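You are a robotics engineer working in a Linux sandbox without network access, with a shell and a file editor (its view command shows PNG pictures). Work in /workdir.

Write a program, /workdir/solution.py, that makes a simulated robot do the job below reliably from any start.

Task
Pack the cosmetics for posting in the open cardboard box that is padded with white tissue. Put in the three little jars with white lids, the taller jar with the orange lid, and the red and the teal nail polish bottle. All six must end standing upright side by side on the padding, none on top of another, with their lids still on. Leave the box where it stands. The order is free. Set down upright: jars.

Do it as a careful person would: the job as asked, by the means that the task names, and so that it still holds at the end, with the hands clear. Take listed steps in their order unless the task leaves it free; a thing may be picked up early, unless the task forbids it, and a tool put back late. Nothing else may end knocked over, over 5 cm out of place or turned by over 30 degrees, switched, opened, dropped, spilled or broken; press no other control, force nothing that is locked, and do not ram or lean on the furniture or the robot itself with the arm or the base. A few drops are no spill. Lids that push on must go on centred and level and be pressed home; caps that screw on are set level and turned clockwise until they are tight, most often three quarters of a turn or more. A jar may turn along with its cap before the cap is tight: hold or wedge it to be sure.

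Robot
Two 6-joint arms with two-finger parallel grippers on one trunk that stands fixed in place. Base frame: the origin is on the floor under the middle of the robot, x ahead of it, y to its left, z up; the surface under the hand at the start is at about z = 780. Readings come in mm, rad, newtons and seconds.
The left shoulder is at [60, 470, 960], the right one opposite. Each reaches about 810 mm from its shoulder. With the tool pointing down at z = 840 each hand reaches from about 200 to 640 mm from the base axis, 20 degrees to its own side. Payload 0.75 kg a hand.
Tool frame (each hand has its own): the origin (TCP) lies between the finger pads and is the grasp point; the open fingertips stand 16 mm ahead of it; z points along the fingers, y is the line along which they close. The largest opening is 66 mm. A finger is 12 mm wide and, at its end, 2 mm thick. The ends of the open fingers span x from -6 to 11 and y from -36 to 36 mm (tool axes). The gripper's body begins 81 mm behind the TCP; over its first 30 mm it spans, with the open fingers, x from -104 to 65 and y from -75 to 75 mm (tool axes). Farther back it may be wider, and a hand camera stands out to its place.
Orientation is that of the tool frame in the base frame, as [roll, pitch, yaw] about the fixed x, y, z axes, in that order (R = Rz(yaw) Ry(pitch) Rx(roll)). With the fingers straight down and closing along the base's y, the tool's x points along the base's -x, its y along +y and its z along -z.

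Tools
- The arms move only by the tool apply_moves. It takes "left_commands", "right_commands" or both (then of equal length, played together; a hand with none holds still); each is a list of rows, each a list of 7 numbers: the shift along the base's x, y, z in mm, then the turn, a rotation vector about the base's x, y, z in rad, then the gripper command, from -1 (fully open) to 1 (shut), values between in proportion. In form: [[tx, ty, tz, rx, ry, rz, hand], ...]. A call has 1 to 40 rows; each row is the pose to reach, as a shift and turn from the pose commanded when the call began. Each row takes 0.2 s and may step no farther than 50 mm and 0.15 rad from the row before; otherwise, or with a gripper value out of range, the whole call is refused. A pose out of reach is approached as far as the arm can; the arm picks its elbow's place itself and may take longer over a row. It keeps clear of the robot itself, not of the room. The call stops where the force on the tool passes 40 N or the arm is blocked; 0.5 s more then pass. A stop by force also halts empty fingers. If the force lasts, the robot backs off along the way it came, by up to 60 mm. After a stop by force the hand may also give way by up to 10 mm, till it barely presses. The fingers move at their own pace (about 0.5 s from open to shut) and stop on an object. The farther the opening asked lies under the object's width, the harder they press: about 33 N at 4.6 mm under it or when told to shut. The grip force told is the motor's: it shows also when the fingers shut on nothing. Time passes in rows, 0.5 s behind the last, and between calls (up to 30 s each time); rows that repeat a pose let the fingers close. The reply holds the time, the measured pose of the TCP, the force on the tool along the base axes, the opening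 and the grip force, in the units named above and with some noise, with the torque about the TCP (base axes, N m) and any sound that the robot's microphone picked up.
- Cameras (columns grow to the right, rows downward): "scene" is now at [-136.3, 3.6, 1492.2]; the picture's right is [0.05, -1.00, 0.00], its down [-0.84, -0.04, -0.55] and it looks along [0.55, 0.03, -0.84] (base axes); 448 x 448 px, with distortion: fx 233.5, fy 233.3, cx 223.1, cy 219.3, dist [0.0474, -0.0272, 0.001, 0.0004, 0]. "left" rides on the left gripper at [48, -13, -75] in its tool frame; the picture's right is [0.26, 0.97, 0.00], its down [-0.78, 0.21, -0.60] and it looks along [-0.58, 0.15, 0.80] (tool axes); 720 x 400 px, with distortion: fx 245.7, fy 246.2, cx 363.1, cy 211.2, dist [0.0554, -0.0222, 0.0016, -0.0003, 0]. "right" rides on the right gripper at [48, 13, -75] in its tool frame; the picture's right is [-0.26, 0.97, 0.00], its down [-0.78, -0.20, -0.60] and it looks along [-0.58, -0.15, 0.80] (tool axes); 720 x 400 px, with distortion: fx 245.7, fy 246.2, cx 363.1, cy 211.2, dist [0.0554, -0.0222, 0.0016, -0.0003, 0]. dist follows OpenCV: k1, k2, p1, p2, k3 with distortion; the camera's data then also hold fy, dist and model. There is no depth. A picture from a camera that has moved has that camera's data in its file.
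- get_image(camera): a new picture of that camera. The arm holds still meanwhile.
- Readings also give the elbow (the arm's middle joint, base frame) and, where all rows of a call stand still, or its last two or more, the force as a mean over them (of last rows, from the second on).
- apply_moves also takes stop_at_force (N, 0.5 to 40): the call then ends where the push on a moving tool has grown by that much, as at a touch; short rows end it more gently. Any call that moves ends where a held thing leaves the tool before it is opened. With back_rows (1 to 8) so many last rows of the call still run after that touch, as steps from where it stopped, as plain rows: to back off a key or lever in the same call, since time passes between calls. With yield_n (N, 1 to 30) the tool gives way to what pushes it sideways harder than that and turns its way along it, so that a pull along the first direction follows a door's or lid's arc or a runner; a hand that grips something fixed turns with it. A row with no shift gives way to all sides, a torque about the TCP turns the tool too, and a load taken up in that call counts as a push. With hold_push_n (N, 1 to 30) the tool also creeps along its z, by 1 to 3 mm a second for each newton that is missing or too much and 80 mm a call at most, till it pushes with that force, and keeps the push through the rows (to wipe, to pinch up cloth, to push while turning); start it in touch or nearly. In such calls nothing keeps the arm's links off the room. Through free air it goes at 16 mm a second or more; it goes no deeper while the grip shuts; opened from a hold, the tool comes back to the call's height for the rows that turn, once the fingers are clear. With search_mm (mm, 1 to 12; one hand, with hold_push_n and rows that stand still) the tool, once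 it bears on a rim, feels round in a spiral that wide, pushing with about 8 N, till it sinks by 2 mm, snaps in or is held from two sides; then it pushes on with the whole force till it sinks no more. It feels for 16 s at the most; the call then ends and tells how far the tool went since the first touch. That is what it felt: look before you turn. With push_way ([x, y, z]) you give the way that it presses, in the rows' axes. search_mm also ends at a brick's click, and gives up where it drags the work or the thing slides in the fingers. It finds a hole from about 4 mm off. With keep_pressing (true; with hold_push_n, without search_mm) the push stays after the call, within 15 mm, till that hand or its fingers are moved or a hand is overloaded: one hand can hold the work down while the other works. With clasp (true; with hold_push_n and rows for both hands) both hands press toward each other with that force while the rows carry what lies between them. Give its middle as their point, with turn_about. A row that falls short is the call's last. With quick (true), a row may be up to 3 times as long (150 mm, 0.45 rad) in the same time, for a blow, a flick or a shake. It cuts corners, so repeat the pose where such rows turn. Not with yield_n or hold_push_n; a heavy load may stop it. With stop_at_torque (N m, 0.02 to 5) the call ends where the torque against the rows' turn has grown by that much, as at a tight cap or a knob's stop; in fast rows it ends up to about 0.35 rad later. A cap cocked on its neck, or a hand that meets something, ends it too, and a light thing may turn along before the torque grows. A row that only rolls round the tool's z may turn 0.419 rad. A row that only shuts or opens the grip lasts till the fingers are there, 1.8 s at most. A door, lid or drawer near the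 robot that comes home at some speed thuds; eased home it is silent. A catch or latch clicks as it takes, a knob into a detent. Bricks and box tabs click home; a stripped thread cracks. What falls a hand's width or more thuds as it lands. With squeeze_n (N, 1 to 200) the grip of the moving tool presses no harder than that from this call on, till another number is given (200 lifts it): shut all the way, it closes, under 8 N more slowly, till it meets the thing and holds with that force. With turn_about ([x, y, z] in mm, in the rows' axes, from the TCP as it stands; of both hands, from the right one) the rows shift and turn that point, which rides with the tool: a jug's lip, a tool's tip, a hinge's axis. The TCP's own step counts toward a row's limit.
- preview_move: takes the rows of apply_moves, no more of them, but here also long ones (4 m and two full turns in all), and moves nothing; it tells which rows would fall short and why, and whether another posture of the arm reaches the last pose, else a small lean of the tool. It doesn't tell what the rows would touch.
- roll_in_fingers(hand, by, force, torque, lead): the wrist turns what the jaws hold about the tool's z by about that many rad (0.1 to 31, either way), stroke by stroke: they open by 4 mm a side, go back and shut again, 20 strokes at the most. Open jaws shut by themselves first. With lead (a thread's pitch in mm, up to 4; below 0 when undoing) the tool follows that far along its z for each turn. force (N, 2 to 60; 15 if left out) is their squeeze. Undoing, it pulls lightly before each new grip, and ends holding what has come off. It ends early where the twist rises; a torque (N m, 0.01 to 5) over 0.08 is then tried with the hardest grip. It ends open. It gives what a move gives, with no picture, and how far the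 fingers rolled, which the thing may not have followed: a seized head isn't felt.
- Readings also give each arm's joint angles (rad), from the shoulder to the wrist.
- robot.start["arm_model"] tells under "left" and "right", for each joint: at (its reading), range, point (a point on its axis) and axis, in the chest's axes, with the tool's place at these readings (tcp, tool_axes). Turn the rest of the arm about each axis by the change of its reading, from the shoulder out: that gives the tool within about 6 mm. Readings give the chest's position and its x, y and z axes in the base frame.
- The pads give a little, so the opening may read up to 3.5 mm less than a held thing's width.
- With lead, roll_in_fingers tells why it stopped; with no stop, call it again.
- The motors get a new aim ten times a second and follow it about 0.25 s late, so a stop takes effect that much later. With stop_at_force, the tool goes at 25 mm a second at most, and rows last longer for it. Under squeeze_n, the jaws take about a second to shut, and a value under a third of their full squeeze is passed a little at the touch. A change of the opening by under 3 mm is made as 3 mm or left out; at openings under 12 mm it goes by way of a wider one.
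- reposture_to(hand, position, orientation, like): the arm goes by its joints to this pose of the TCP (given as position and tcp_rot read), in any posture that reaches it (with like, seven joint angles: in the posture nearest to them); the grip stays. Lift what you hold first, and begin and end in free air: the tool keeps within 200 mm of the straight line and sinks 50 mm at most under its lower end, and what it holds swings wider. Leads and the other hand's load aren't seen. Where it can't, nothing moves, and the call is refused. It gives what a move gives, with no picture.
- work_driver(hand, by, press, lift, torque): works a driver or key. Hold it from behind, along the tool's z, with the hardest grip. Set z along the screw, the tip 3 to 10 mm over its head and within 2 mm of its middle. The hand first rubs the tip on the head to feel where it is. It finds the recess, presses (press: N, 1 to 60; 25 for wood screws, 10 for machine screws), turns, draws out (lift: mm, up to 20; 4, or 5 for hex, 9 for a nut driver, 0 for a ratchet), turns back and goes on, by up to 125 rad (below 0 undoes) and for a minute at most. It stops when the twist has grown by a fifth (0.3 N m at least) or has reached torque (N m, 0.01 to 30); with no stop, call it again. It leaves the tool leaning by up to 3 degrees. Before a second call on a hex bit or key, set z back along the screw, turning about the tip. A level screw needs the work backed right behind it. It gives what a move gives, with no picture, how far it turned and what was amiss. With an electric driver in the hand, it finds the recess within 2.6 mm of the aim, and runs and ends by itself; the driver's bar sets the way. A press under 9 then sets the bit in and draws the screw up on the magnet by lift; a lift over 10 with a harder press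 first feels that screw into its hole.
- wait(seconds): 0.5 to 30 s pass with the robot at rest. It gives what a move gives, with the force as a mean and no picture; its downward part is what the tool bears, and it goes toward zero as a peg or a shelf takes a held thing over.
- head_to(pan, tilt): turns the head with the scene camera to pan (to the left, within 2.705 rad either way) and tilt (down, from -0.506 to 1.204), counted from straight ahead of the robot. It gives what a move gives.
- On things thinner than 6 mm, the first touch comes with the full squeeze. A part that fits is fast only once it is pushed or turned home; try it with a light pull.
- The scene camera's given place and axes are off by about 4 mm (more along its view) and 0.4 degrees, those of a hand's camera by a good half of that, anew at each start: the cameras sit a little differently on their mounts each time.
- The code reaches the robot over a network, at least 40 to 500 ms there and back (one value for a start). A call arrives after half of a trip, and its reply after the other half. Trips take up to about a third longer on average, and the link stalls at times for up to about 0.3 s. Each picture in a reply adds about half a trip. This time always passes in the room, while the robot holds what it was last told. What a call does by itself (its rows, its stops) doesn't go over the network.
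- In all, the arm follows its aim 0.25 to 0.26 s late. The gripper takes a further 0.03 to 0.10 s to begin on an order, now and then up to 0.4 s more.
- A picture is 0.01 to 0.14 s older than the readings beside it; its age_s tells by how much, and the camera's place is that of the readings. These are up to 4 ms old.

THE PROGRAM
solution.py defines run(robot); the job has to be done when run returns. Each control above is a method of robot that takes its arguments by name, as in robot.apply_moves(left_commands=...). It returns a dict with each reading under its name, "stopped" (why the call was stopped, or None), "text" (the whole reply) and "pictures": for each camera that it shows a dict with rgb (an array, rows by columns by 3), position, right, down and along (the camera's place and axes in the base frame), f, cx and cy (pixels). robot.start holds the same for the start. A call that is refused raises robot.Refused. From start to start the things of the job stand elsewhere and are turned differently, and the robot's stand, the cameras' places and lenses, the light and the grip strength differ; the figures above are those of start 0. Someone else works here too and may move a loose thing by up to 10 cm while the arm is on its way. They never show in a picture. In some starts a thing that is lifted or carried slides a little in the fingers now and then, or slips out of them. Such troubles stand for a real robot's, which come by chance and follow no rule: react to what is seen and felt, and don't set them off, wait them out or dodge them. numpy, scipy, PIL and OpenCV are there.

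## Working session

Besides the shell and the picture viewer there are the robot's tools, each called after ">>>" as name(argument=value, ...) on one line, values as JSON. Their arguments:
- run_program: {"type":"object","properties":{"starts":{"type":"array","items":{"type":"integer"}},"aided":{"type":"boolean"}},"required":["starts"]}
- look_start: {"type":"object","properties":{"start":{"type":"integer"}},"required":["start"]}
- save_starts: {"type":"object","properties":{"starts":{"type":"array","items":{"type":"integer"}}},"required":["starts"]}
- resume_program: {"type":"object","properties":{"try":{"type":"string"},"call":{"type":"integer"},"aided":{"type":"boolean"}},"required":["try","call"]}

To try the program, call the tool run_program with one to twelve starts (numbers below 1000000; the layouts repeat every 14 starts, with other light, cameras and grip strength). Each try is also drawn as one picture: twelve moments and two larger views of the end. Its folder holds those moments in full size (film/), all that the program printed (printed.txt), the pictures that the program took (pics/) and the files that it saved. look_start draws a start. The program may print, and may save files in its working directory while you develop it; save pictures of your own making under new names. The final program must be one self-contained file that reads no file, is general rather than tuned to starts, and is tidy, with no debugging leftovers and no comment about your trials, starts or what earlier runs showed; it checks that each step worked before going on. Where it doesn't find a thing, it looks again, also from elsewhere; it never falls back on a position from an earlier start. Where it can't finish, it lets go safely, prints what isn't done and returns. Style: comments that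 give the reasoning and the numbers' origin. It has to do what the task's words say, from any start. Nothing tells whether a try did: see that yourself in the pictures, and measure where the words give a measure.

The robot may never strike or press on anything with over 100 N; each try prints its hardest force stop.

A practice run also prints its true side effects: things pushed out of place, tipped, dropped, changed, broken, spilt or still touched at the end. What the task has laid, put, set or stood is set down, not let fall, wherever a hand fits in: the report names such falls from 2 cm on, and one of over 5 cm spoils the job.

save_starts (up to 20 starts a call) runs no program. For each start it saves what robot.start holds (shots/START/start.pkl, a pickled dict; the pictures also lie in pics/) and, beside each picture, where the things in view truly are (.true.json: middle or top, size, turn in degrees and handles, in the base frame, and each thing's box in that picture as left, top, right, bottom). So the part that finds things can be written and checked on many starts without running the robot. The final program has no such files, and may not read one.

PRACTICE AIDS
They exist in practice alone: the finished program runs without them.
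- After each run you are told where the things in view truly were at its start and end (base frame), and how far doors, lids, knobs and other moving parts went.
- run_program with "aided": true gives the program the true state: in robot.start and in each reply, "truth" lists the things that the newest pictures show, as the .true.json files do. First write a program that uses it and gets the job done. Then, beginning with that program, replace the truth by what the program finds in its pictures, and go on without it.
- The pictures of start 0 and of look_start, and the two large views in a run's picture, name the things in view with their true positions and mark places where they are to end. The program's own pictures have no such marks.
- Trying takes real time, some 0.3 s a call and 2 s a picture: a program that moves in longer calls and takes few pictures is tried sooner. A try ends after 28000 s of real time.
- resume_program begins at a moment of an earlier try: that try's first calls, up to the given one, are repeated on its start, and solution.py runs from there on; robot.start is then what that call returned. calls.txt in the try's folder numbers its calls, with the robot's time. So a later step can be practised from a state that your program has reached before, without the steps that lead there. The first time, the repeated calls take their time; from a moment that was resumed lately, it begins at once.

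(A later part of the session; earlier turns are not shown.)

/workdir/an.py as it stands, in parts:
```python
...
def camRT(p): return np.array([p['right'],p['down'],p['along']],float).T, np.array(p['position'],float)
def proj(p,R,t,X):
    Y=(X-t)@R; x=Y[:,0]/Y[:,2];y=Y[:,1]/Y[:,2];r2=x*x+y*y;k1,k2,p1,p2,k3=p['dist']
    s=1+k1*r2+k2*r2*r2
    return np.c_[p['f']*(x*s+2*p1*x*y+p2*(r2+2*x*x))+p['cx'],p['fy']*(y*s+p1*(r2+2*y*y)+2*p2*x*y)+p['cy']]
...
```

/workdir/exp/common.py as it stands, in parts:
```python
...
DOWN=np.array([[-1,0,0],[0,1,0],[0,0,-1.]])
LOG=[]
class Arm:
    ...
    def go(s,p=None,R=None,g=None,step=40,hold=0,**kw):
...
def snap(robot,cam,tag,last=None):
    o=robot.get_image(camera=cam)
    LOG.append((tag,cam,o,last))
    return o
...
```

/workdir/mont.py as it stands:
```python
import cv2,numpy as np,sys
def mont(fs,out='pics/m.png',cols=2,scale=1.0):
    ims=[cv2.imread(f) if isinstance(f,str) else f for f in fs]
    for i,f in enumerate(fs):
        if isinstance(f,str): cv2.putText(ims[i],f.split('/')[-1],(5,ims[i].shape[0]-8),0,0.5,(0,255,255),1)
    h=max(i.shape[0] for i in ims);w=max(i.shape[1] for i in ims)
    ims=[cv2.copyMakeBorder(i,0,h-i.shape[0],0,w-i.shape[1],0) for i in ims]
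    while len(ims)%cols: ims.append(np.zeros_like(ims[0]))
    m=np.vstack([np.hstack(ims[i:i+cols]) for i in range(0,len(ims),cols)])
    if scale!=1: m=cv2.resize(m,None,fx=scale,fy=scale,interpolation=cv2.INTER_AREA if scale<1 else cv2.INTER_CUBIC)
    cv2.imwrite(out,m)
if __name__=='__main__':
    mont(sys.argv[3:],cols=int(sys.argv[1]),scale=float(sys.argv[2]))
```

```bash
cd /workdir; cut -c1-230 runs/003_start0/printed.txt | grep -v -E '^(right_|chest|head)'; cat > showlog.py <<'E'
import pickle,sys,cv2
from mont import mont
L=pickle.load(open(sys.argv[1],'rb'))
sel=[int(a) for a in sys.argv[2:]]
ims=[]
for i in sel:
    tag,cam,o,l=L[i]; im=o['pictures'][cam]['rgb'][...,::-1].copy(); cv2.putText(im,f'{i} {tag}',(5,390),0,.6,(0,255,255),1); ims.append(im)
mont(ims)
E
python3 showlog.py runs/003_start0/log.pkl 0 1 2 3 4 5; cp pics/m.png pics/m1.png;  python3 showlog.py runs/003_start0/log.pkl 7 8 9 10 11 12 13 14
```

```text
right t 1.4 cmd [ 300. -200. 1036.] read-cmd [-0.4  1.9  1.5] [-0.4  0.5  0.1] F [8.4, 11.0, 5.6] w 66.0 0.1 None []
left t 2.9 cmd [ 330.  100. 1000.] read-cmd [-2.7  4.5  1.2] [ 0.5  0.5 -0.1] F [-9.8, 14.9, -3.6] w 43.0 0.0 None []
right t 5.5 cmd [ 300. -200. 1036.] read-cmd [-0.5 -0.6  1.2] [-0.   1.5 -0.1] F [-5.1, -4.6, -7.4] w 66.0 0.1 None []
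right t 8.8 cmd [ 330. -100. 1036.] read-cmd [ 0.1 -0.6  6.2] [-0.1  0.2  1.1] F [0.1, -0.2, 5.7] w 66.0 0.0 None []
right t 10.3 cmd [ 330.  -50. 1046.] read-cmd [ 0.2 -1.9  2.6] [0.1 0.4 1.2] F [-9.0, -8.8, 1.8] w 66.0 0.1 None []
left t 11.5 cmd [ 330.  100. 1000.] read-cmd [-2.6  3.6  1.2] [ 0.4  0.4 -0.1] F [-10.7, 15.5, -5.4] w 43.0 0.1 None []
left t 14.2 cmd [ 330.  100. 1000.] read-cmd [-2.   1.1  1. ] [-0.3  0.3  0.4] F [-3.8, 4.0, -0.1] w 43.0 0.1 None []
left t 16.9 cmd [ 330.  100. 1000.] read-cmd [-2.2  2.5  1.4] [0.1 1.2 0.2] F [-9.9, 14.4, -4.9] w 43.0 0.2 None []
left t 19.7 cmd [ 330.  100. 1000.] read-cmd [-1.2  2.7  0.9] [0.7 1.5 0.4] F [-11.5, 16.8, -7.5] w 43.0 0.0 None []
left t 26.0 cmd [ 330.  100. 1000.] read-cmd [-0.1  1.7 -5.3] [ 1.3 -0.1  0. ] F [2.4, -3.3, 1.1] w 43.0 0.0 None []
left t 28.7 cmd [ 330.  100. 1000.] read-cmd [-1.   1.7 -0.9] [ 1.6 -0.1 -0.2] F [-11.4, 14.8, -7.1] w 43.0 0.1 None []
right t 32.2 cmd [ 300. -250. 1036.] read-cmd [-0.6 -0.9  5.5] [ 1.3  1.2 -0.1] F [-8.2, -8.2, -7.0] w 66.0 0.1 None []
right t 34.9 cmd [ 330. -330. 1050.] read-cmd [1.8 1.2 1.3] [0.6 0.3 0.6] F [7.9, 3.6, 0.2] w 66.0 0.0 None []
left t 38.5 cmd [400. 240. 930.] read-cmd [-2.3  1.3 -7.9] [0.7 1.1 0.1] F [14.4, -10.6, -0.1] w 66.0 0.1 None []
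left t 39.4 cmd [400. 240. 928.] read-cmd [-1.7  1.1 -6.3] [0.5 0.9 0.1] F [12.5, -9.1, 1.3] w 66.0 0.0 None []
    q [0.595, 0.26, 0.0, 1.698, 0.002, 1.204, 0.595]
left t 40.3 cmd [400. 240. 926.] read-cmd [-2.2  1.5 -5.9] [0.5 0.9 0.1] F [12.2, -8.3, 1.4] w 66.0 0.1 None []
    q [0.595, 0.26, 0.0, 1.703, 0.002, 1.196, 0.595]
left t 41.1 cmd [400. 240. 924.] read-cmd [-1.7  1.8 -5. ] [0.5 0.8 0.1] F [10.9, -9.1, 2.0] w 66.0 0.1 None []
    q [0.593, 0.26, 0.0, 1.707, 0.002, 1.19, 0.593]
left t 42.0 cmd [400. 240. 926.] read-cmd [-1.7  1.8 -7.1] [0.5 0.8 0.1] F [9.9, -5.7, -2.5] w 66.0 0.0 None []
    q [0.593, 0.26, 0.0, 1.707, 0.002, 1.19, 0.593]
left t 42.9 cmd [400. 240. 928.] read-cmd [-2.3  2.1 -8.9] [0.5 1.  0.1] F [6.6, -4.2, -3.6] w 66.0 0.0 None []
    q [0.593, 0.26, 0.0, 1.707, 0.002, 1.196, 0.593]
left t 43.8 cmd [400. 240. 930.] read-cmd [ -3.6   3.  -11. ] [0.8 1.3 0.1] F [-2.1, 1.7, -7.8] w 66.0 0.0 None []
    q [0.593, 0.26, 0.0, 1.707, 0.002, 1.203, 0.593]
left t 44.6 cmd [400. 240. 932.] read-cmd [ -3.7   3.1 -13. ] [0.9 1.3 0.1] F [0.5, 0.2, -9.0] w 66.0 0.0 None []
    q [0.593, 0.26, 0.0, 1.707, 0.002, 1.203, 0.593]
left t 45.5 cmd [400. 240. 934.] read-cmd [ -4.    3.1 -12.9] [0.9 1.4 0.1] F [-0.2, 1.1, -10.3] w 66.0 0.1 None []
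    q [0.593, 0.257, 0.0, 1.705, 0.002, 1.208, 0.593]
left t 46.4 cmd [400. 240. 936.] read-cmd [ -4.3   3.3 -13. ] [0.9 1.3 0.1] F [-1.1, 0.7, -8.5] w 66.0 0.0 None []
    q [0.593, 0.253, 0.0, 1.703, 0.002, 1.213, 0.593]
left t 47.2 cmd [400. 240. 938.] read-cmd [ -4.    3.1 -12.2] [0.9 1.4 0.1] F [-0.6, 1.1, -9.8] w 66.0 0.1 None []
    q [0.593, 0.251, 0.0, 1.696, 0.002, 1.223, 0.593]
left t 48.1 cmd [400. 240. 918.] read-cmd [-1.8  1.5  1.5] [0.  0.1 0.1] F [8.6, -5.4, 3.6] w 66.0 0.0 None []
    q [0.593, 0.251, 0.0, 1.719, 0.002, 1.175, 0.593]
left t 49.0 cmd [402. 240. 918.] read-cmd [-3.7  1.5  1.3] [0.  0.1 0.1] F [-3.9, 1.7, 0.8] w 66.0 0.0 None []
    q [0.593, 0.251, 0.0, 1.719, 0.002, 1.173, 0.593]
left t 49.8 cmd [404. 240. 918.] read-cmd [-5.1  1.6  1.9] [-0.1 -0.   0.1] F [-12.5, 7.3, -3.0] w 66.0 0.0 None []
    q [0.593, 0.251, 0.0, 1.717, 0.002, 1.173, 0.593]
left t 50.7 cmd [406. 240. 918.] read-cmd [-4.3  2.4  2.7] [-0.2 -0.2  0.1] F [-14.1, 7.6, -2.6] w 66.0 0.0 None []
    q [0.588, 0.251, 0.0, 1.712, 0.002, 1.173, 0.588]
left t 51.6 cmd [408. 240. 918.] read-cmd [-4.5  1.7  2.1] [-0.2 -0.3  0.1] F [-13.9, 7.2, -2.6] w 66.0 0.1 None []
    q [0.586, 0.258, 0.0, 1.707, 0.002, 1.173, 0.586]
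left t 52.4 cmd [410. 240. 918.] read-cmd [-4.2  2.3  2.4] [-0.2 -0.2  0.1] F [-14.2, 8.2, -3.6] w 66.0 0.1 None []
    q [0.581, 0.264, 0.0, 1.698, 0.002, 1.176, 0.583]
left t 53.3 cmd [408. 240. 918.] read-cmd [-2.2  2.3  2.2] [-0.2 -0.2  0.1] F [-7.7, 5.4, -1.8] w 66.0 0.0 None []
    q [0.581, 0.264, 0.0, 1.698, 0.002, 1.176, 0.583]
left t 54.2 cmd [406. 240. 918.] read-cmd [-0.2  2.3  2.2] [-0.2 -0.2  0.1] F [1.8, -1.5, 4.0] w 66.0 0.1 None []
    q [0.581, 0.264, 0.0, 1.698, 0.002, 1.176, 0.583]
left t 55.0 cmd [404. 240. 918.] read-cmd [-0.2  2.9  0. ] [-0.   0.1 -0. ] F [9.3, -4.9, 3.7] w 66.0 0.1 None []
    q [0.583, 0.264, 0.0, 1.705, 0.002, 1.175, 0.583]
left t 55.9 cmd [402. 240. 918.] read-cmd [-0.8  2.7 -2.1] [0.2 0.3 0. ] F [11.0, -6.1, 3.4] w 66.0 0.1 None []
    q [0.588, 0.264, 0.0, 1.712, 0.002, 1.171, 0.586]
left t 56.8 cmd [400. 240. 918.] read-cmd [-0.3  2.2 -3.1] [0.3 0.5 0.1] F [11.7, -6.5, 1.0] w 66.0 0.1 None []
    q [0.59, 0.264, 0.0, 1.716, 0.002, 1.171, 0.59]
left t 57.6 cmd [400. 243. 918.] read-cmd [-1.5  0.8 -5.2] [0.4 0.7 0.1] F [12.8, -10.2, 1.2] w 66.0 0.0 None []
    q [0.588, 0.264, 0.0, 1.724, 0.002, 1.168, 0.59]
left t 58.5 cmd [400. 246. 918.] read-cmd [-2.   0.2 -6.9] [0.5 0.9 0.1] F [13.5, -10.5, 0.2] w 66.0 0.1 None []
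    q [0.585, 0.264, 0.0, 1.73, 0.002, 1.166, 0.585]
left t 59.4 cmd [400. 249. 918.] read-cmd [-2.   0.1 -7.7] [0.6 1.  0.1] F [14.1, -10.7, -0.1] w 66.0 0.1 None []
    q [0.579, 0.262, 0.0, 1.738, 0.002, 1.164, 0.579]
left t 60.2 cmd [400. 246. 918.] read-cmd [-2.3  2.6 -7.8] [0.6 1.  0.1] F [8.1, -4.6, -1.7] w 66.0 0.1 None []
    q [0.579, 0.262, 0.0, 1.738, 0.002, 1.164, 0.579]
left t 61.1 cmd [400. 243. 918.] read-cmd [-3.6  4.2 -8. ] [0.6 1.  0.1] F [-2.1, 3.7, -5.6] w 66.0 0.0 None []
    q [0.585, 0.262, 0.0, 1.738, 0.002, 1.164, 0.585]
left t 62.0 cmd [400. 240. 918.] read-cmd [-3.   4.1 -6. ] [0.4 0.7 0.1] F [-7.0, 4.6, -5.7] w 66.0 0.0 None []
    q [0.59, 0.262, 0.0, 1.731, 0.002, 1.164, 0.59]
left t 62.8 cmd [400. 237. 918.] read-cmd [-3.5  3.9 -5. ] [0.4 0.6 0.1] F [-6.1, 5.9, -5.7] w 66.0 0.1 None []
    q [0.599, 0.262, 0.0, 1.728, 0.002, 1.164, 0.599]
clock: 66.5
left_position: [396.4, 240.2, 913.7]
left_tcp_rot: [3.137, -0.009, -3.14]
left_contact_force: [-7.3, 6.4, -6.4]
left_mean force: [-7.36, 6.1, -5.75]
left_ft_torque: [-0.23, -0.33, -0.01]
left_gripper_width: 66.0
left_gripper_force: 0.0
left_joint angles: [0.599, 0.262, 0.0, 1.724, 0.002, 1.166, 0.599]
left_elbow: [171.8, 394.0, 1233.9]
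left t 67.5 cmd [397. 237. 880.] read-cmd [-2.2  2.7  6.6] [-0.5 -0.7  0.1] F [3.1, -1.1, 6.0] w 66.0 0.0 None []
left t 69.5 cmd [397. 237. 810.] read-cmd [-0.2  1.5  5.8] [-0.5 -0.8  0.1] F [3.2, -0.6, 7.6] w 66.0 0.0 None []
left t 71.4 cmd [397. 237. 810.] read-cmd [-0.5  1.7  4.5] [-0.5 -0.7  0.2] F [-4.4, 3.1, 4.4] w 42.3 32.9 None []
left t 73.5 cmd [397. 237. 930.] read-cmd [ -4.7   3.9 -13.1] [1.1 1.7 0.1] F [-1.8, 0.2, -10.2] w 42.3 32.8 None []
left t 75.8 cmd [396.  90. 930.] read-cmd [-3.4  1.7 -0.4] [-0.2  0.2  0.3] F [-15.0, 16.2, -3.9] w 42.3 32.8 None []
left t 77.7 cmd [396.  90. 850.] read-cmd [-0.2  1.2  5.6] [-0.4 -0.1  0.2] F [2.7, -4.4, 5.9] w 42.3 32.7 None []
left t 78.8 cmd [396.  90. 846.] read-cmd [0.1 1.1 5.3] [-0.4 -0.2  0.2] F [2.6, -2.9, 5.8] w 42.3 32.3 None []
[396.1, 91.1, 851.3] [{'name': 'eye cream jar', 'centre': [400.0, 94.0, 835.0], 'size': [42.0, 42.0, 36.0], 'yaw': -106.0, 'tilt': 0, 'foot_top_z': [817.0, 853.0]}]
left t 79.7 cmd [396.  90. 842.] read-cmd [-0.9  2.   4.2] [-0.4 -0.1  0.2] F [0.5, -1.2, 4.2] w 42.3 32.9 None []
[395.1, 92.0, 846.2] [{'name': 'eye cream jar', 'centre': [399.0, 95.0, 830.0], 'size': [42.0, 42.0, 36.0], 'yaw': -106.0, 'tilt': 0, 'foot_top_z': [812.0, 848.0]}]
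left t 80.6 cmd [396.  90. 838.] read-cmd [-0.3  1.6  5. ] [-0.4 -0.2  0.2] F [4.3, -2.7, 4.6] w 42.3 33.2 None []
[395.7, 91.6, 843.0] [{'name': 'eye cream jar', 'centre': [399.0, 95.0, 827.0], 'size': [42.0, 42.0, 36.0], 'yaw': -106.0, 'tilt': 0, 'foot_top_z': [809.0, 845.0]}]
left t 81.4 cmd [396.  90. 834.] read-cmd [0. 1. 4.] [-0.4 -0.2  0.2] F [1.5, -2.3, 5.0] w 42.3 32.9 None []
[396.0, 91.0, 838.0] [{'name': 'eye cream jar', 'centre': [400.0, 94.0, 822.0], 'size': [42.0, 42.0, 36.0], 'yaw': -106.0, 'tilt': 0, 'foot_top_z': [804.0, 840.0]}]
left t 82.3 cmd [396.  90. 830.] read-cmd [-0.2  1.3  4. ] [-0.4 -0.2  0.2] F [3.7, -2.9, 5.8] w 42.3 32.9 None []
[395.8, 91.3, 834.0] [{'name': 'eye cream jar', 'centre': [400.0, 94.0, 818.0], 'size': [42.0, 42.0, 36.0], 'yaw': -106.0, 'tilt': 0, 'foot_top_z': [800.0, 836.0]}]
left t 83.2 cmd [396.  90. 826.] read-cmd [-0.1  1.2  3. ] [-0.4 -0.1  0.2] F [1.9, -1.2, 4.3] w 42.3 33.2 None []
[395.9, 91.2, 829.0] [{'name': 'eye cream jar', 'centre': [400.0, 94.0, 813.0], 'size': [42.0, 42.0, 36.0], 'yaw': -106.0, 'tilt': 0, 'foot_top_z': [795.0, 831.0]}]
left t 84.0 cmd [396.  90. 822.] read-cmd [0.1 1.  3.7] [-0.4 -0.2  0.2] F [4.2, -3.5, 4.1] w 42.3 33.2 None []
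[396.1, 91.0, 825.7] [{'name': 'eye cream jar', 'centre': [400.0, 94.0, 809.0], 'size': [42.0, 42.0, 36.0], 'yaw': -106.0, 'tilt': 0, 'foot_top_z': [791.0, 828.0]}]
left t 84.9 cmd [396.  90. 818.] read-cmd [-0.1  1.2  4.6] [-0.4 -0.2  0.2] F [3.0, -3.5, 5.2] w 42.3 33.3 None []
[395.9, 91.2, 822.6] [{'name': 'eye cream jar', 'centre': [400.0, 94.0, 806.0], 'size': [42.0, 42.0, 36.0], 'yaw': -106.0, 'tilt': 0, 'foot_top_z': [788.0, 824.0]}]
left t 85.8 cmd [396.  90. 814.] read-cmd [-0.2  1.5  4.4] [-0.4 -0.1  0.2] F [4.0, -4.0, 5.2] w 42.3 33.0 None []
[395.8, 91.5, 818.4] [{'name': 'eye cream jar', 'centre': [400.0, 94.0, 802.0], 'size': [42.0, 42.0, 36.0], 'yaw': -106.0, 'tilt': 0, 'foot_top_z': [784.0, 820.0]}]
left t 86.6 cmd [396.  90. 810.] read-cmd [0.2 1.1 7.2] [-0.6 -0.3  0.2] F [5.0, -5.1, 9.3] w 42.3 32.7 None []
[396.2, 91.1, 817.2] [{'name': 'eye cream jar', 'centre': [400.0, 94.0, 801.0], 'size': [42.0, 42.0, 36.0], 'yaw': -106.0, 'tilt': 0, 'foot_top_z': [783.0, 819.0]}]
left t 87.5 cmd [396.  90. 806.] read-cmd [ 0.7  0.7 11. ] [-0.8 -0.4  0.2] F [7.4, -8.8, 16.0] w 42.3 33.3 None []
[396.7, 90.7, 817.0] [{'name': 'eye cream jar', 'centre': [400.0, 93.0, 801.0], 'size': [42.0, 42.0, 36.0], 'yaw': -106.0, 'tilt': 0, 'foot_top_z': [783.0, 819.0]}]
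left t 88.4 cmd [396.  90. 802.] read-cmd [ 1.5  0.4 15. ] [-1.  -0.8  0.2] F [5.6, -7.0, 20.9] w 42.3 32.3 None []
[397.5, 90.4, 817.0] [{'name': 'eye cream jar', 'centre': [401.0, 93.0, 801.0], 'size': [42.0, 42.0, 36.0], 'yaw': -106.0, 'tilt': 0, 'foot_top_z': [783.0, 819.0]}]
left t 89.2 cmd [396.  90. 798.] read-cmd [ 2.  -0.7 18.8] [-1.3 -1.   0.3] F [3.6, -4.4, 23.0] w 42.3 32.8 None []
[398.0, 89.3, 816.8] [{'name': 'eye cream jar', 'centre': [402.0, 92.0, 801.0], 'size': [42.0, 42.0, 36.0], 'yaw': -106.0, 'tilt': 0, 'foot_top_z': [783.0, 819.0]}]
left t 90.1 cmd [396.  90. 794.] read-cmd [ 3.  -1.6 23. ] [-1.6 -1.3  0.3] F [2.5, -2.4, 25.4] w 42.3 32.6 None []
[399.0, 88.4, 817.0] [{'name': 'eye cream jar', 'centre': [403.0, 91.0, 801.0], 'size': [42.0, 42.0, 36.0], 'yaw': -106.0, 'tilt': 0, 'foot_top_z': [783.0, 819.0]}]
left t 91.8 cmd [396.  90. 794.] read-cmd [-0.3  2.4  5.2] [-0.6 -0.4  0.2] F [-0.4, 1.2, 7.2] w 54.3 0.1 None []
[{'name': 'eye cream jar', 'centre': [403.0, 91.0, 801.0], 'size': [42.0, 42.0, 36.0], 'yaw': -106.0, 'tilt': 0, 'foot_top_z': [783.0, 819.0]}, {'name': 'eye cream cap', 'centre': [403.0, 91.0, 816.0], 'size': [44.0, 44.0, 14.0], 
left t 94.1 cmd [396.  90. 930.] read-cmd [ -2.8   4.5 -18.5] [1.6 1.5 0.2] F [-1.8, 2.8, -9.2] w 54.5 0.0 None []
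[{'name': 'eye cream jar', 'centre': [402.0, 91.0, 801.0], 'size': [42.0, 42.0, 36.0], 'yaw': -106.0, 'tilt': 0, 'foot_top_z': [783.0, 819.0]}, {'name': 'eye cream cap', 'centre': [402.0, 91.0, 816.0], 'size': [44.0, 44.0, 14.0], 
```

View /workdir/pics/m1.png

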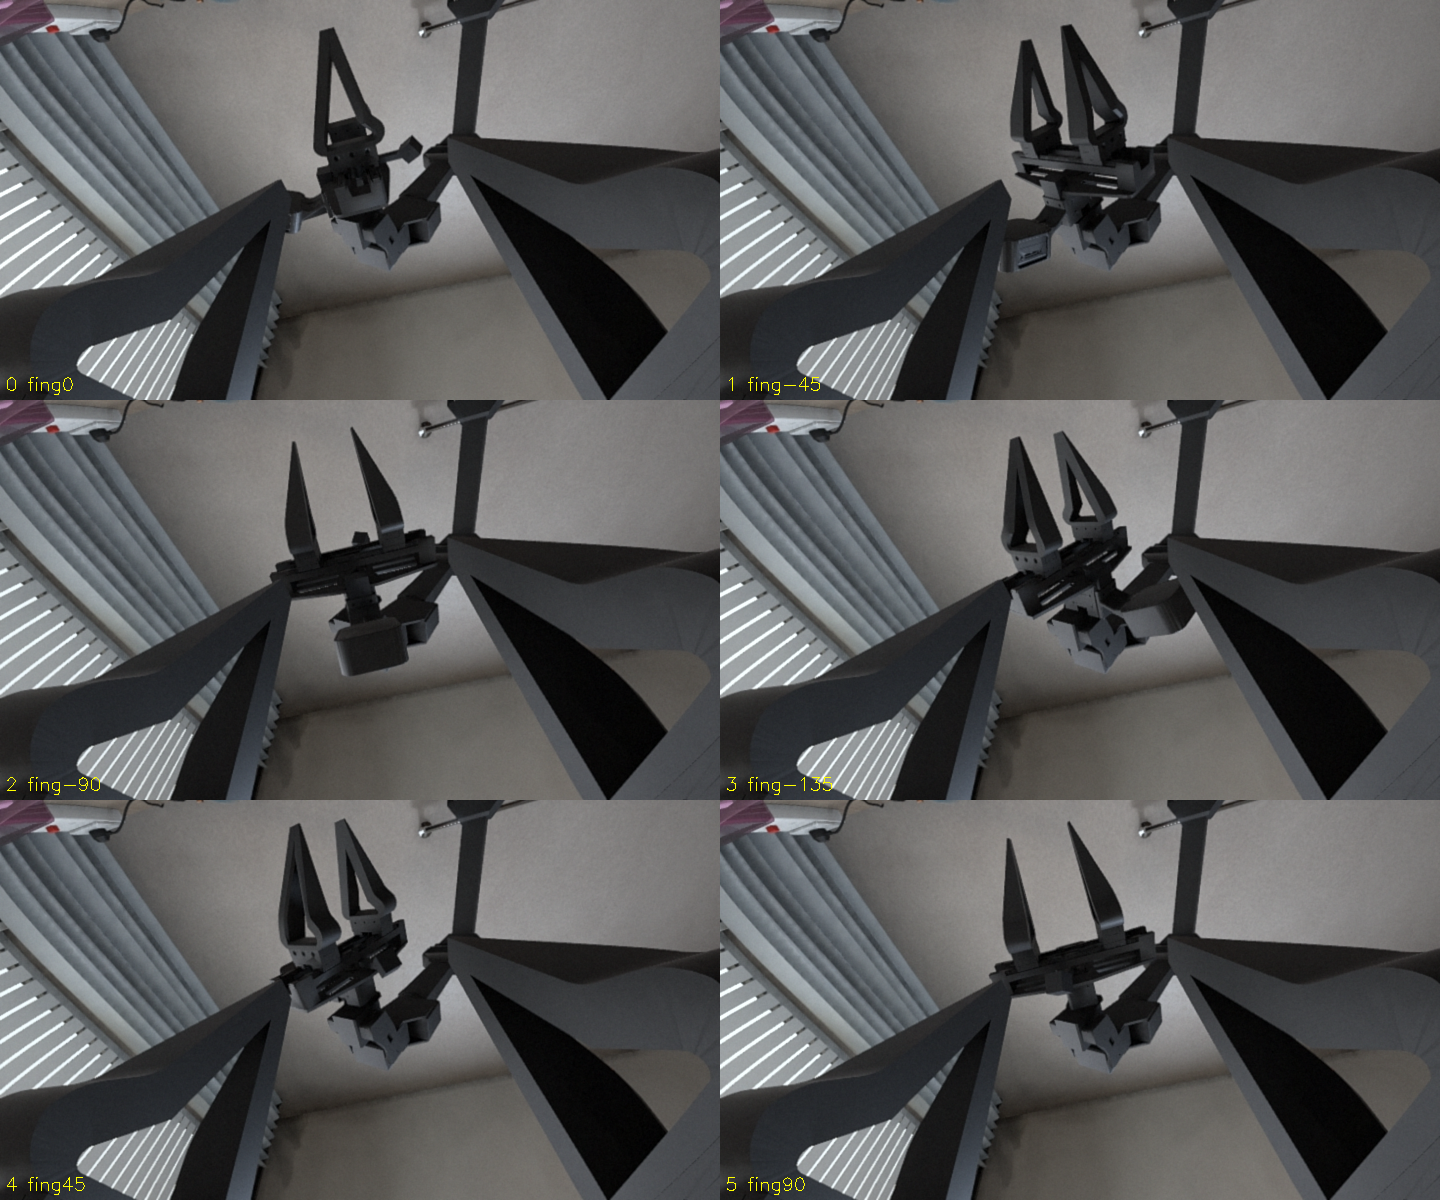

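View /workdir/pics/m.png

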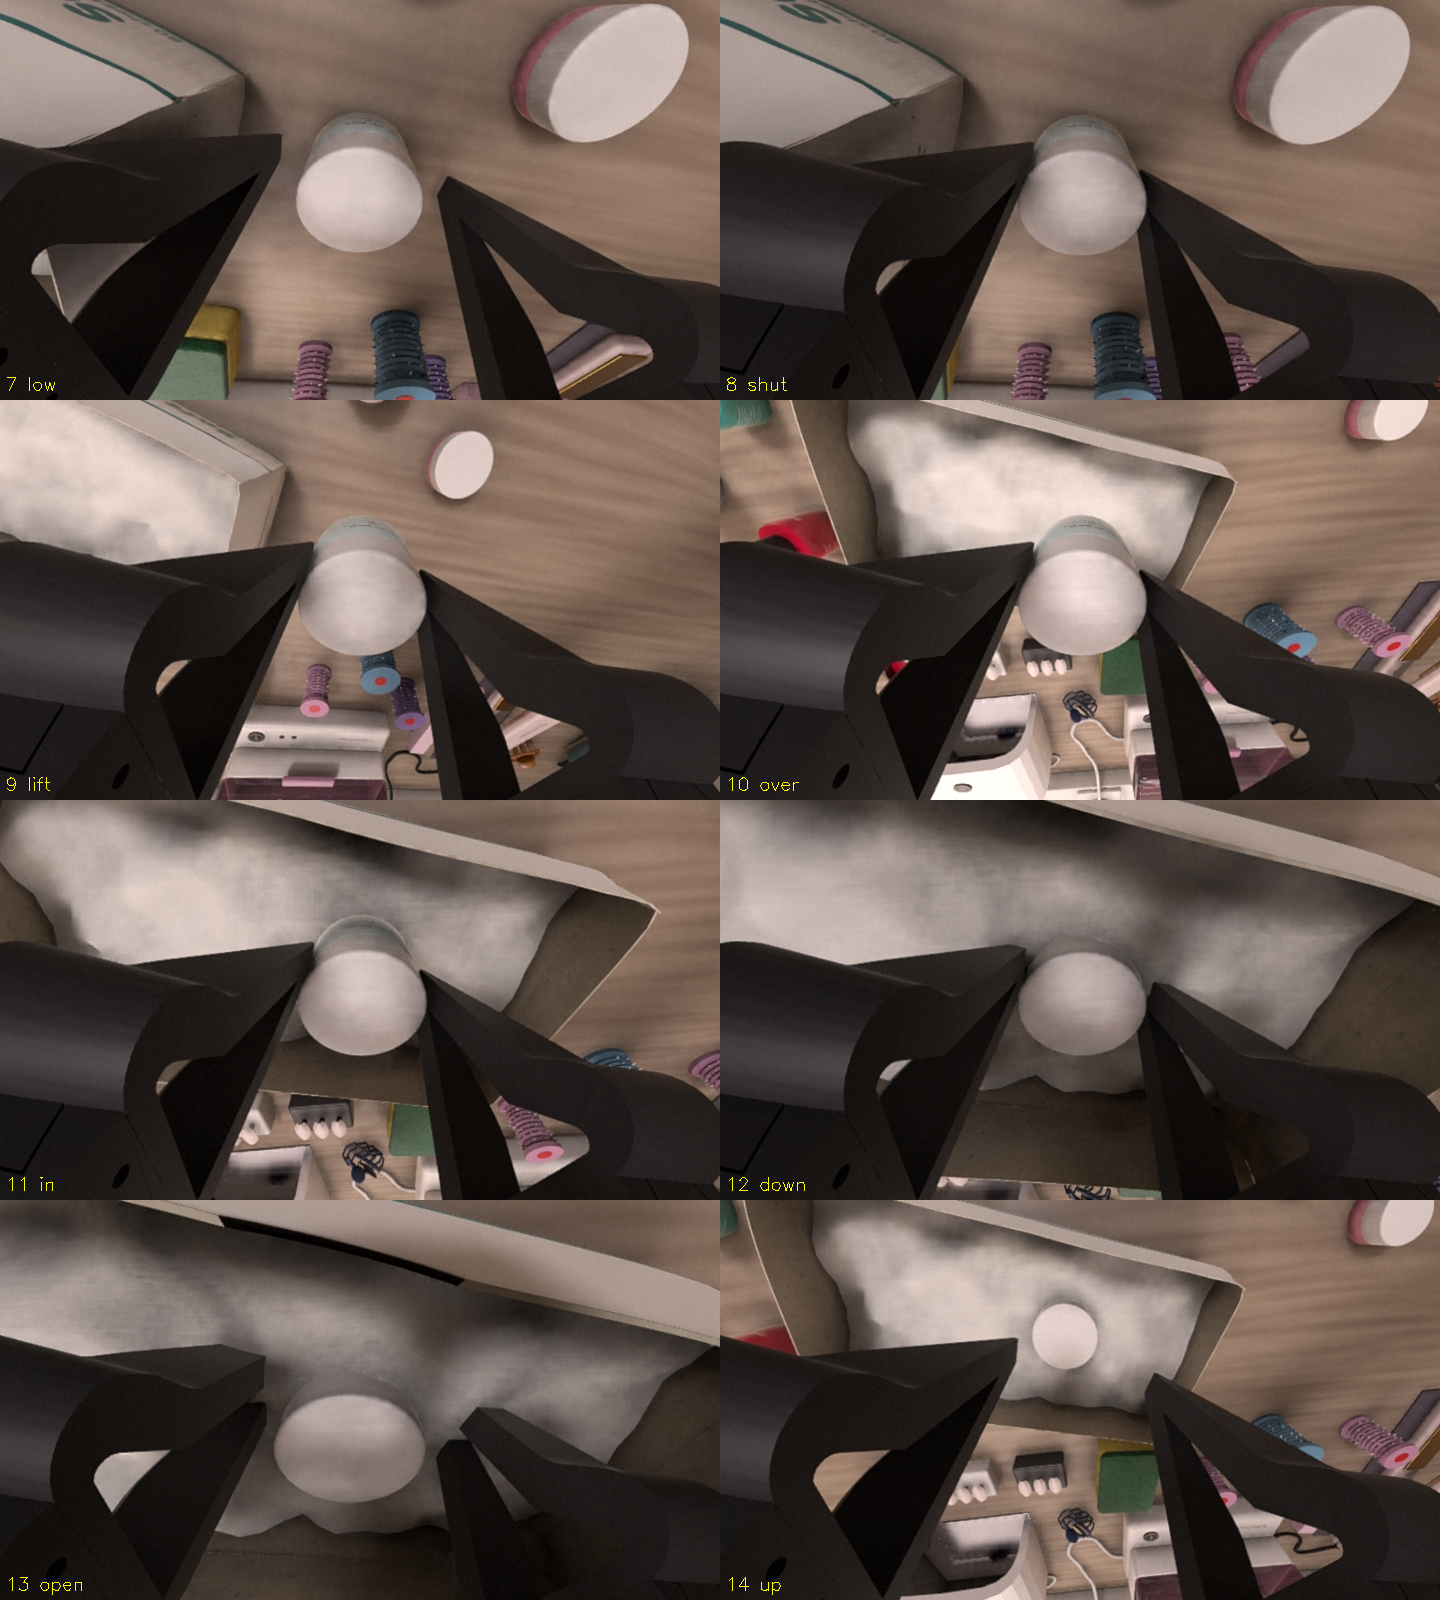

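```bash
cd /workdir; cat > fing.py <<'E'
from an2 import *
from mont import mont
L=pickle.load(open('runs/003_start0/log.pkl','rb'))
ims=[]
for i,plane,off in [(0,'xz',-32),(0,'xz',0),(2,'yz',0),(5,'yz',0)]:
    tag,cam,o,l=L[i];p=o['pictures'][cam];R,t=camRT(p)
    Rt=Rot.from_euler('xyz',l['left_tcp_rot']).as_matrix();tp=np.array(l['left_position'])
    S=4;a,b=np.meshgrid(np.arange(-110,90,1/S),np.arange(-130,50,1/S))
    X=np.stack([a,np.full_like(a,off),b] if plane=='xz' else [np.full_like(a,off),a,b],-1).reshape(-1,3)@Rt.T+tp
    u=proj(p,R,t,X).reshape(*a.shape,2).astype(np.float32)
    im=cv2.remap(p['rgb'][...,::-1],u[...,0],u[...,1],cv2.INTER_CUBIC);im=(255*(im/255.)**.55).astype(np.uint8)
    for k in range(-110,90,10):
        cv2.line(im,((k+110)*S,0),((k+110)*S,2000),(0,0,255) if k==0 else (0,200,200),1) if k%20==0 else 0
        cv2.putText(im,str(k),((k+110)*S,10),0,.4,(255,0,0)) if k%20==0 else 0
    for k in range(-120,50,20):
        cv2.line(im,(0,(k+130)*S),(2000,(k+130)*S),(0,0,255) if k==0 else (0,200,200),1);cv2.putText(im,str(k),(0,(k+130)*S),0,.4,(255,0,0))
    ims.append(im)
mont(ims)
E
python3 fing.py
```

```text
(no output)
```

View /workdir/pics/m.png

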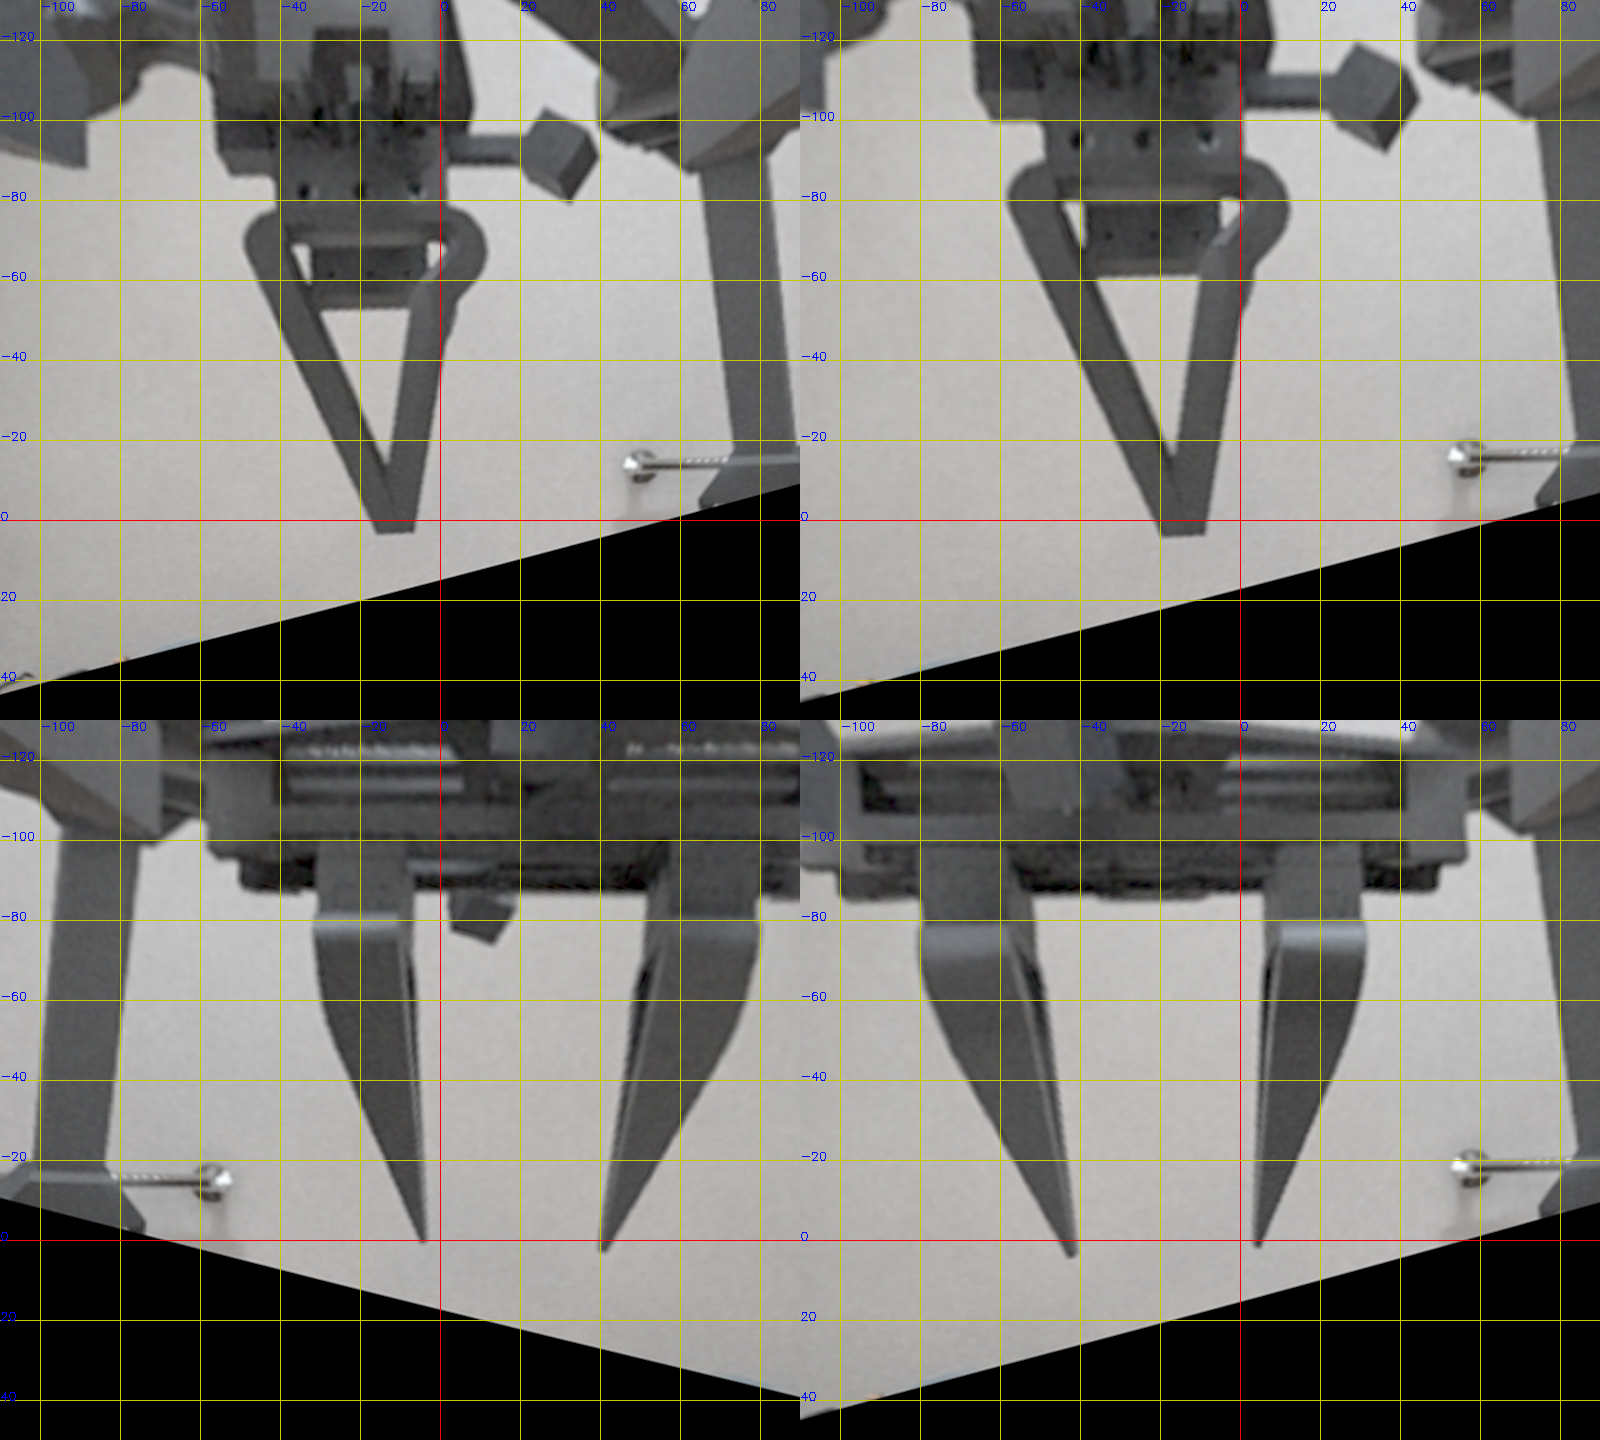

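```bash
cd /workdir; cat >> exp/common.py <<'E'
def toolR(yaw,tilt=0):
    return Rot.from_euler('z',yaw,degrees=True).as_matrix()@Rot.from_euler('y',-tilt,degrees=True).as_matrix()@DOWN
def reach(side,p,R):
    return np.linalg.norm(np.array(p)-200*R[:,2]-[60,470 if side=='left' else -470,960])
MOVES=[]
_go=Arm.go
def go2(s,*a,**k):
    p0,R0=s.p,s.R
    o=_go(s,*a,**k); MOVES.append((s.side,p0,R0,s.p,s.R,{k:v for k,v in o.items() if k.startswith(s.side)})); return o
Arm.go=go2
def save():
    pickle.dump(LOG,open('log.pkl','wb')); pickle.dump(MOVES,open('moves.pkl','wb'))
E
cat > exp/e3.py <<'E'
def run(robot):
    A={'left':Arm(robot,'left'),'right':Arm(robot,'right')}
    A['left'].go([300,380,1060],DOWN);A['right'].go([300,-380,1060],DOWN)
    robot.head_to(pan=0,tilt=0.95)
    o=snap(robot,'scene','clear'); T={t['name']:t for t in o['truth'] if 'centre' in t}
    b=T['tissue box'];bc=np.array(b['centre'][:2]);by=b['yaw']
    for side,names,sg in [('left',['eye cream','brow wax','lip balm'],1),('right',['red nail polish','teal nail polish','night cream'],-1)]:
        a=A[side]; its=[T[n+' cap'] for n in names if n+' cap' in T]
        c=np.mean([t['centre'][:2] for t in its],0)
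        for k,p in enumerate([[c[0]-30,c[1]+sg*70,1030],[c[0]-20,c[1]-sg*40,980]]):
            o=a.go(p,DOWN,hold=1);snap(robot,side,'survey%d'%k,o)
        for i,t in enumerate(its):
            top=t['foot_top_z'][1];x,y=t['centre'][:2]
            R=toolR([0,-60,30][i]*sg,[0,0,20][i] if side=='right' else 0)
            a.go([x,y,960],R)
            o=a.go([x,y,max(top+50,890 if side=='left' else 915)],R,hold=1);snap(robot,side,'hover '+t['name'],o)
            a.go([x,y,960],R)
        d=np.array([np.cos(np.radians(by)),np.sin(np.radians(by))]);S=np.array([60,470*sg])
        if d@(S-bc)<0:d=-d
        for k,(u,z) in enumerate([(55,935),(10,935)] if side=='left' else [(75,960),(40,990)]):
            xy=bc+u*d; rad=np.degrees(np.arctan2(*(xy-S)[::-1]))
            if side=='left': yaw=rad+((by+90-rad+90)%180-90)
            else: yaw=rad
            for tilt in [0,5,10,15,20,25,30]:
                R=toolR(yaw,tilt)
                if reach(side,[*xy,z+15],R)<590:break
            else: continue
            a.go([*xy,z+15],R)
            o=a.go([*xy,z],R,hold=1);snap(robot,side,'box%d t%d'%(k,tilt),o)
        a.go([300,380*sg,1060],DOWN)
    snap(robot,'scene','end')
    save()
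E
cat exp/common.py exp/e3.py > solution.py
```

```text
(no output)
```

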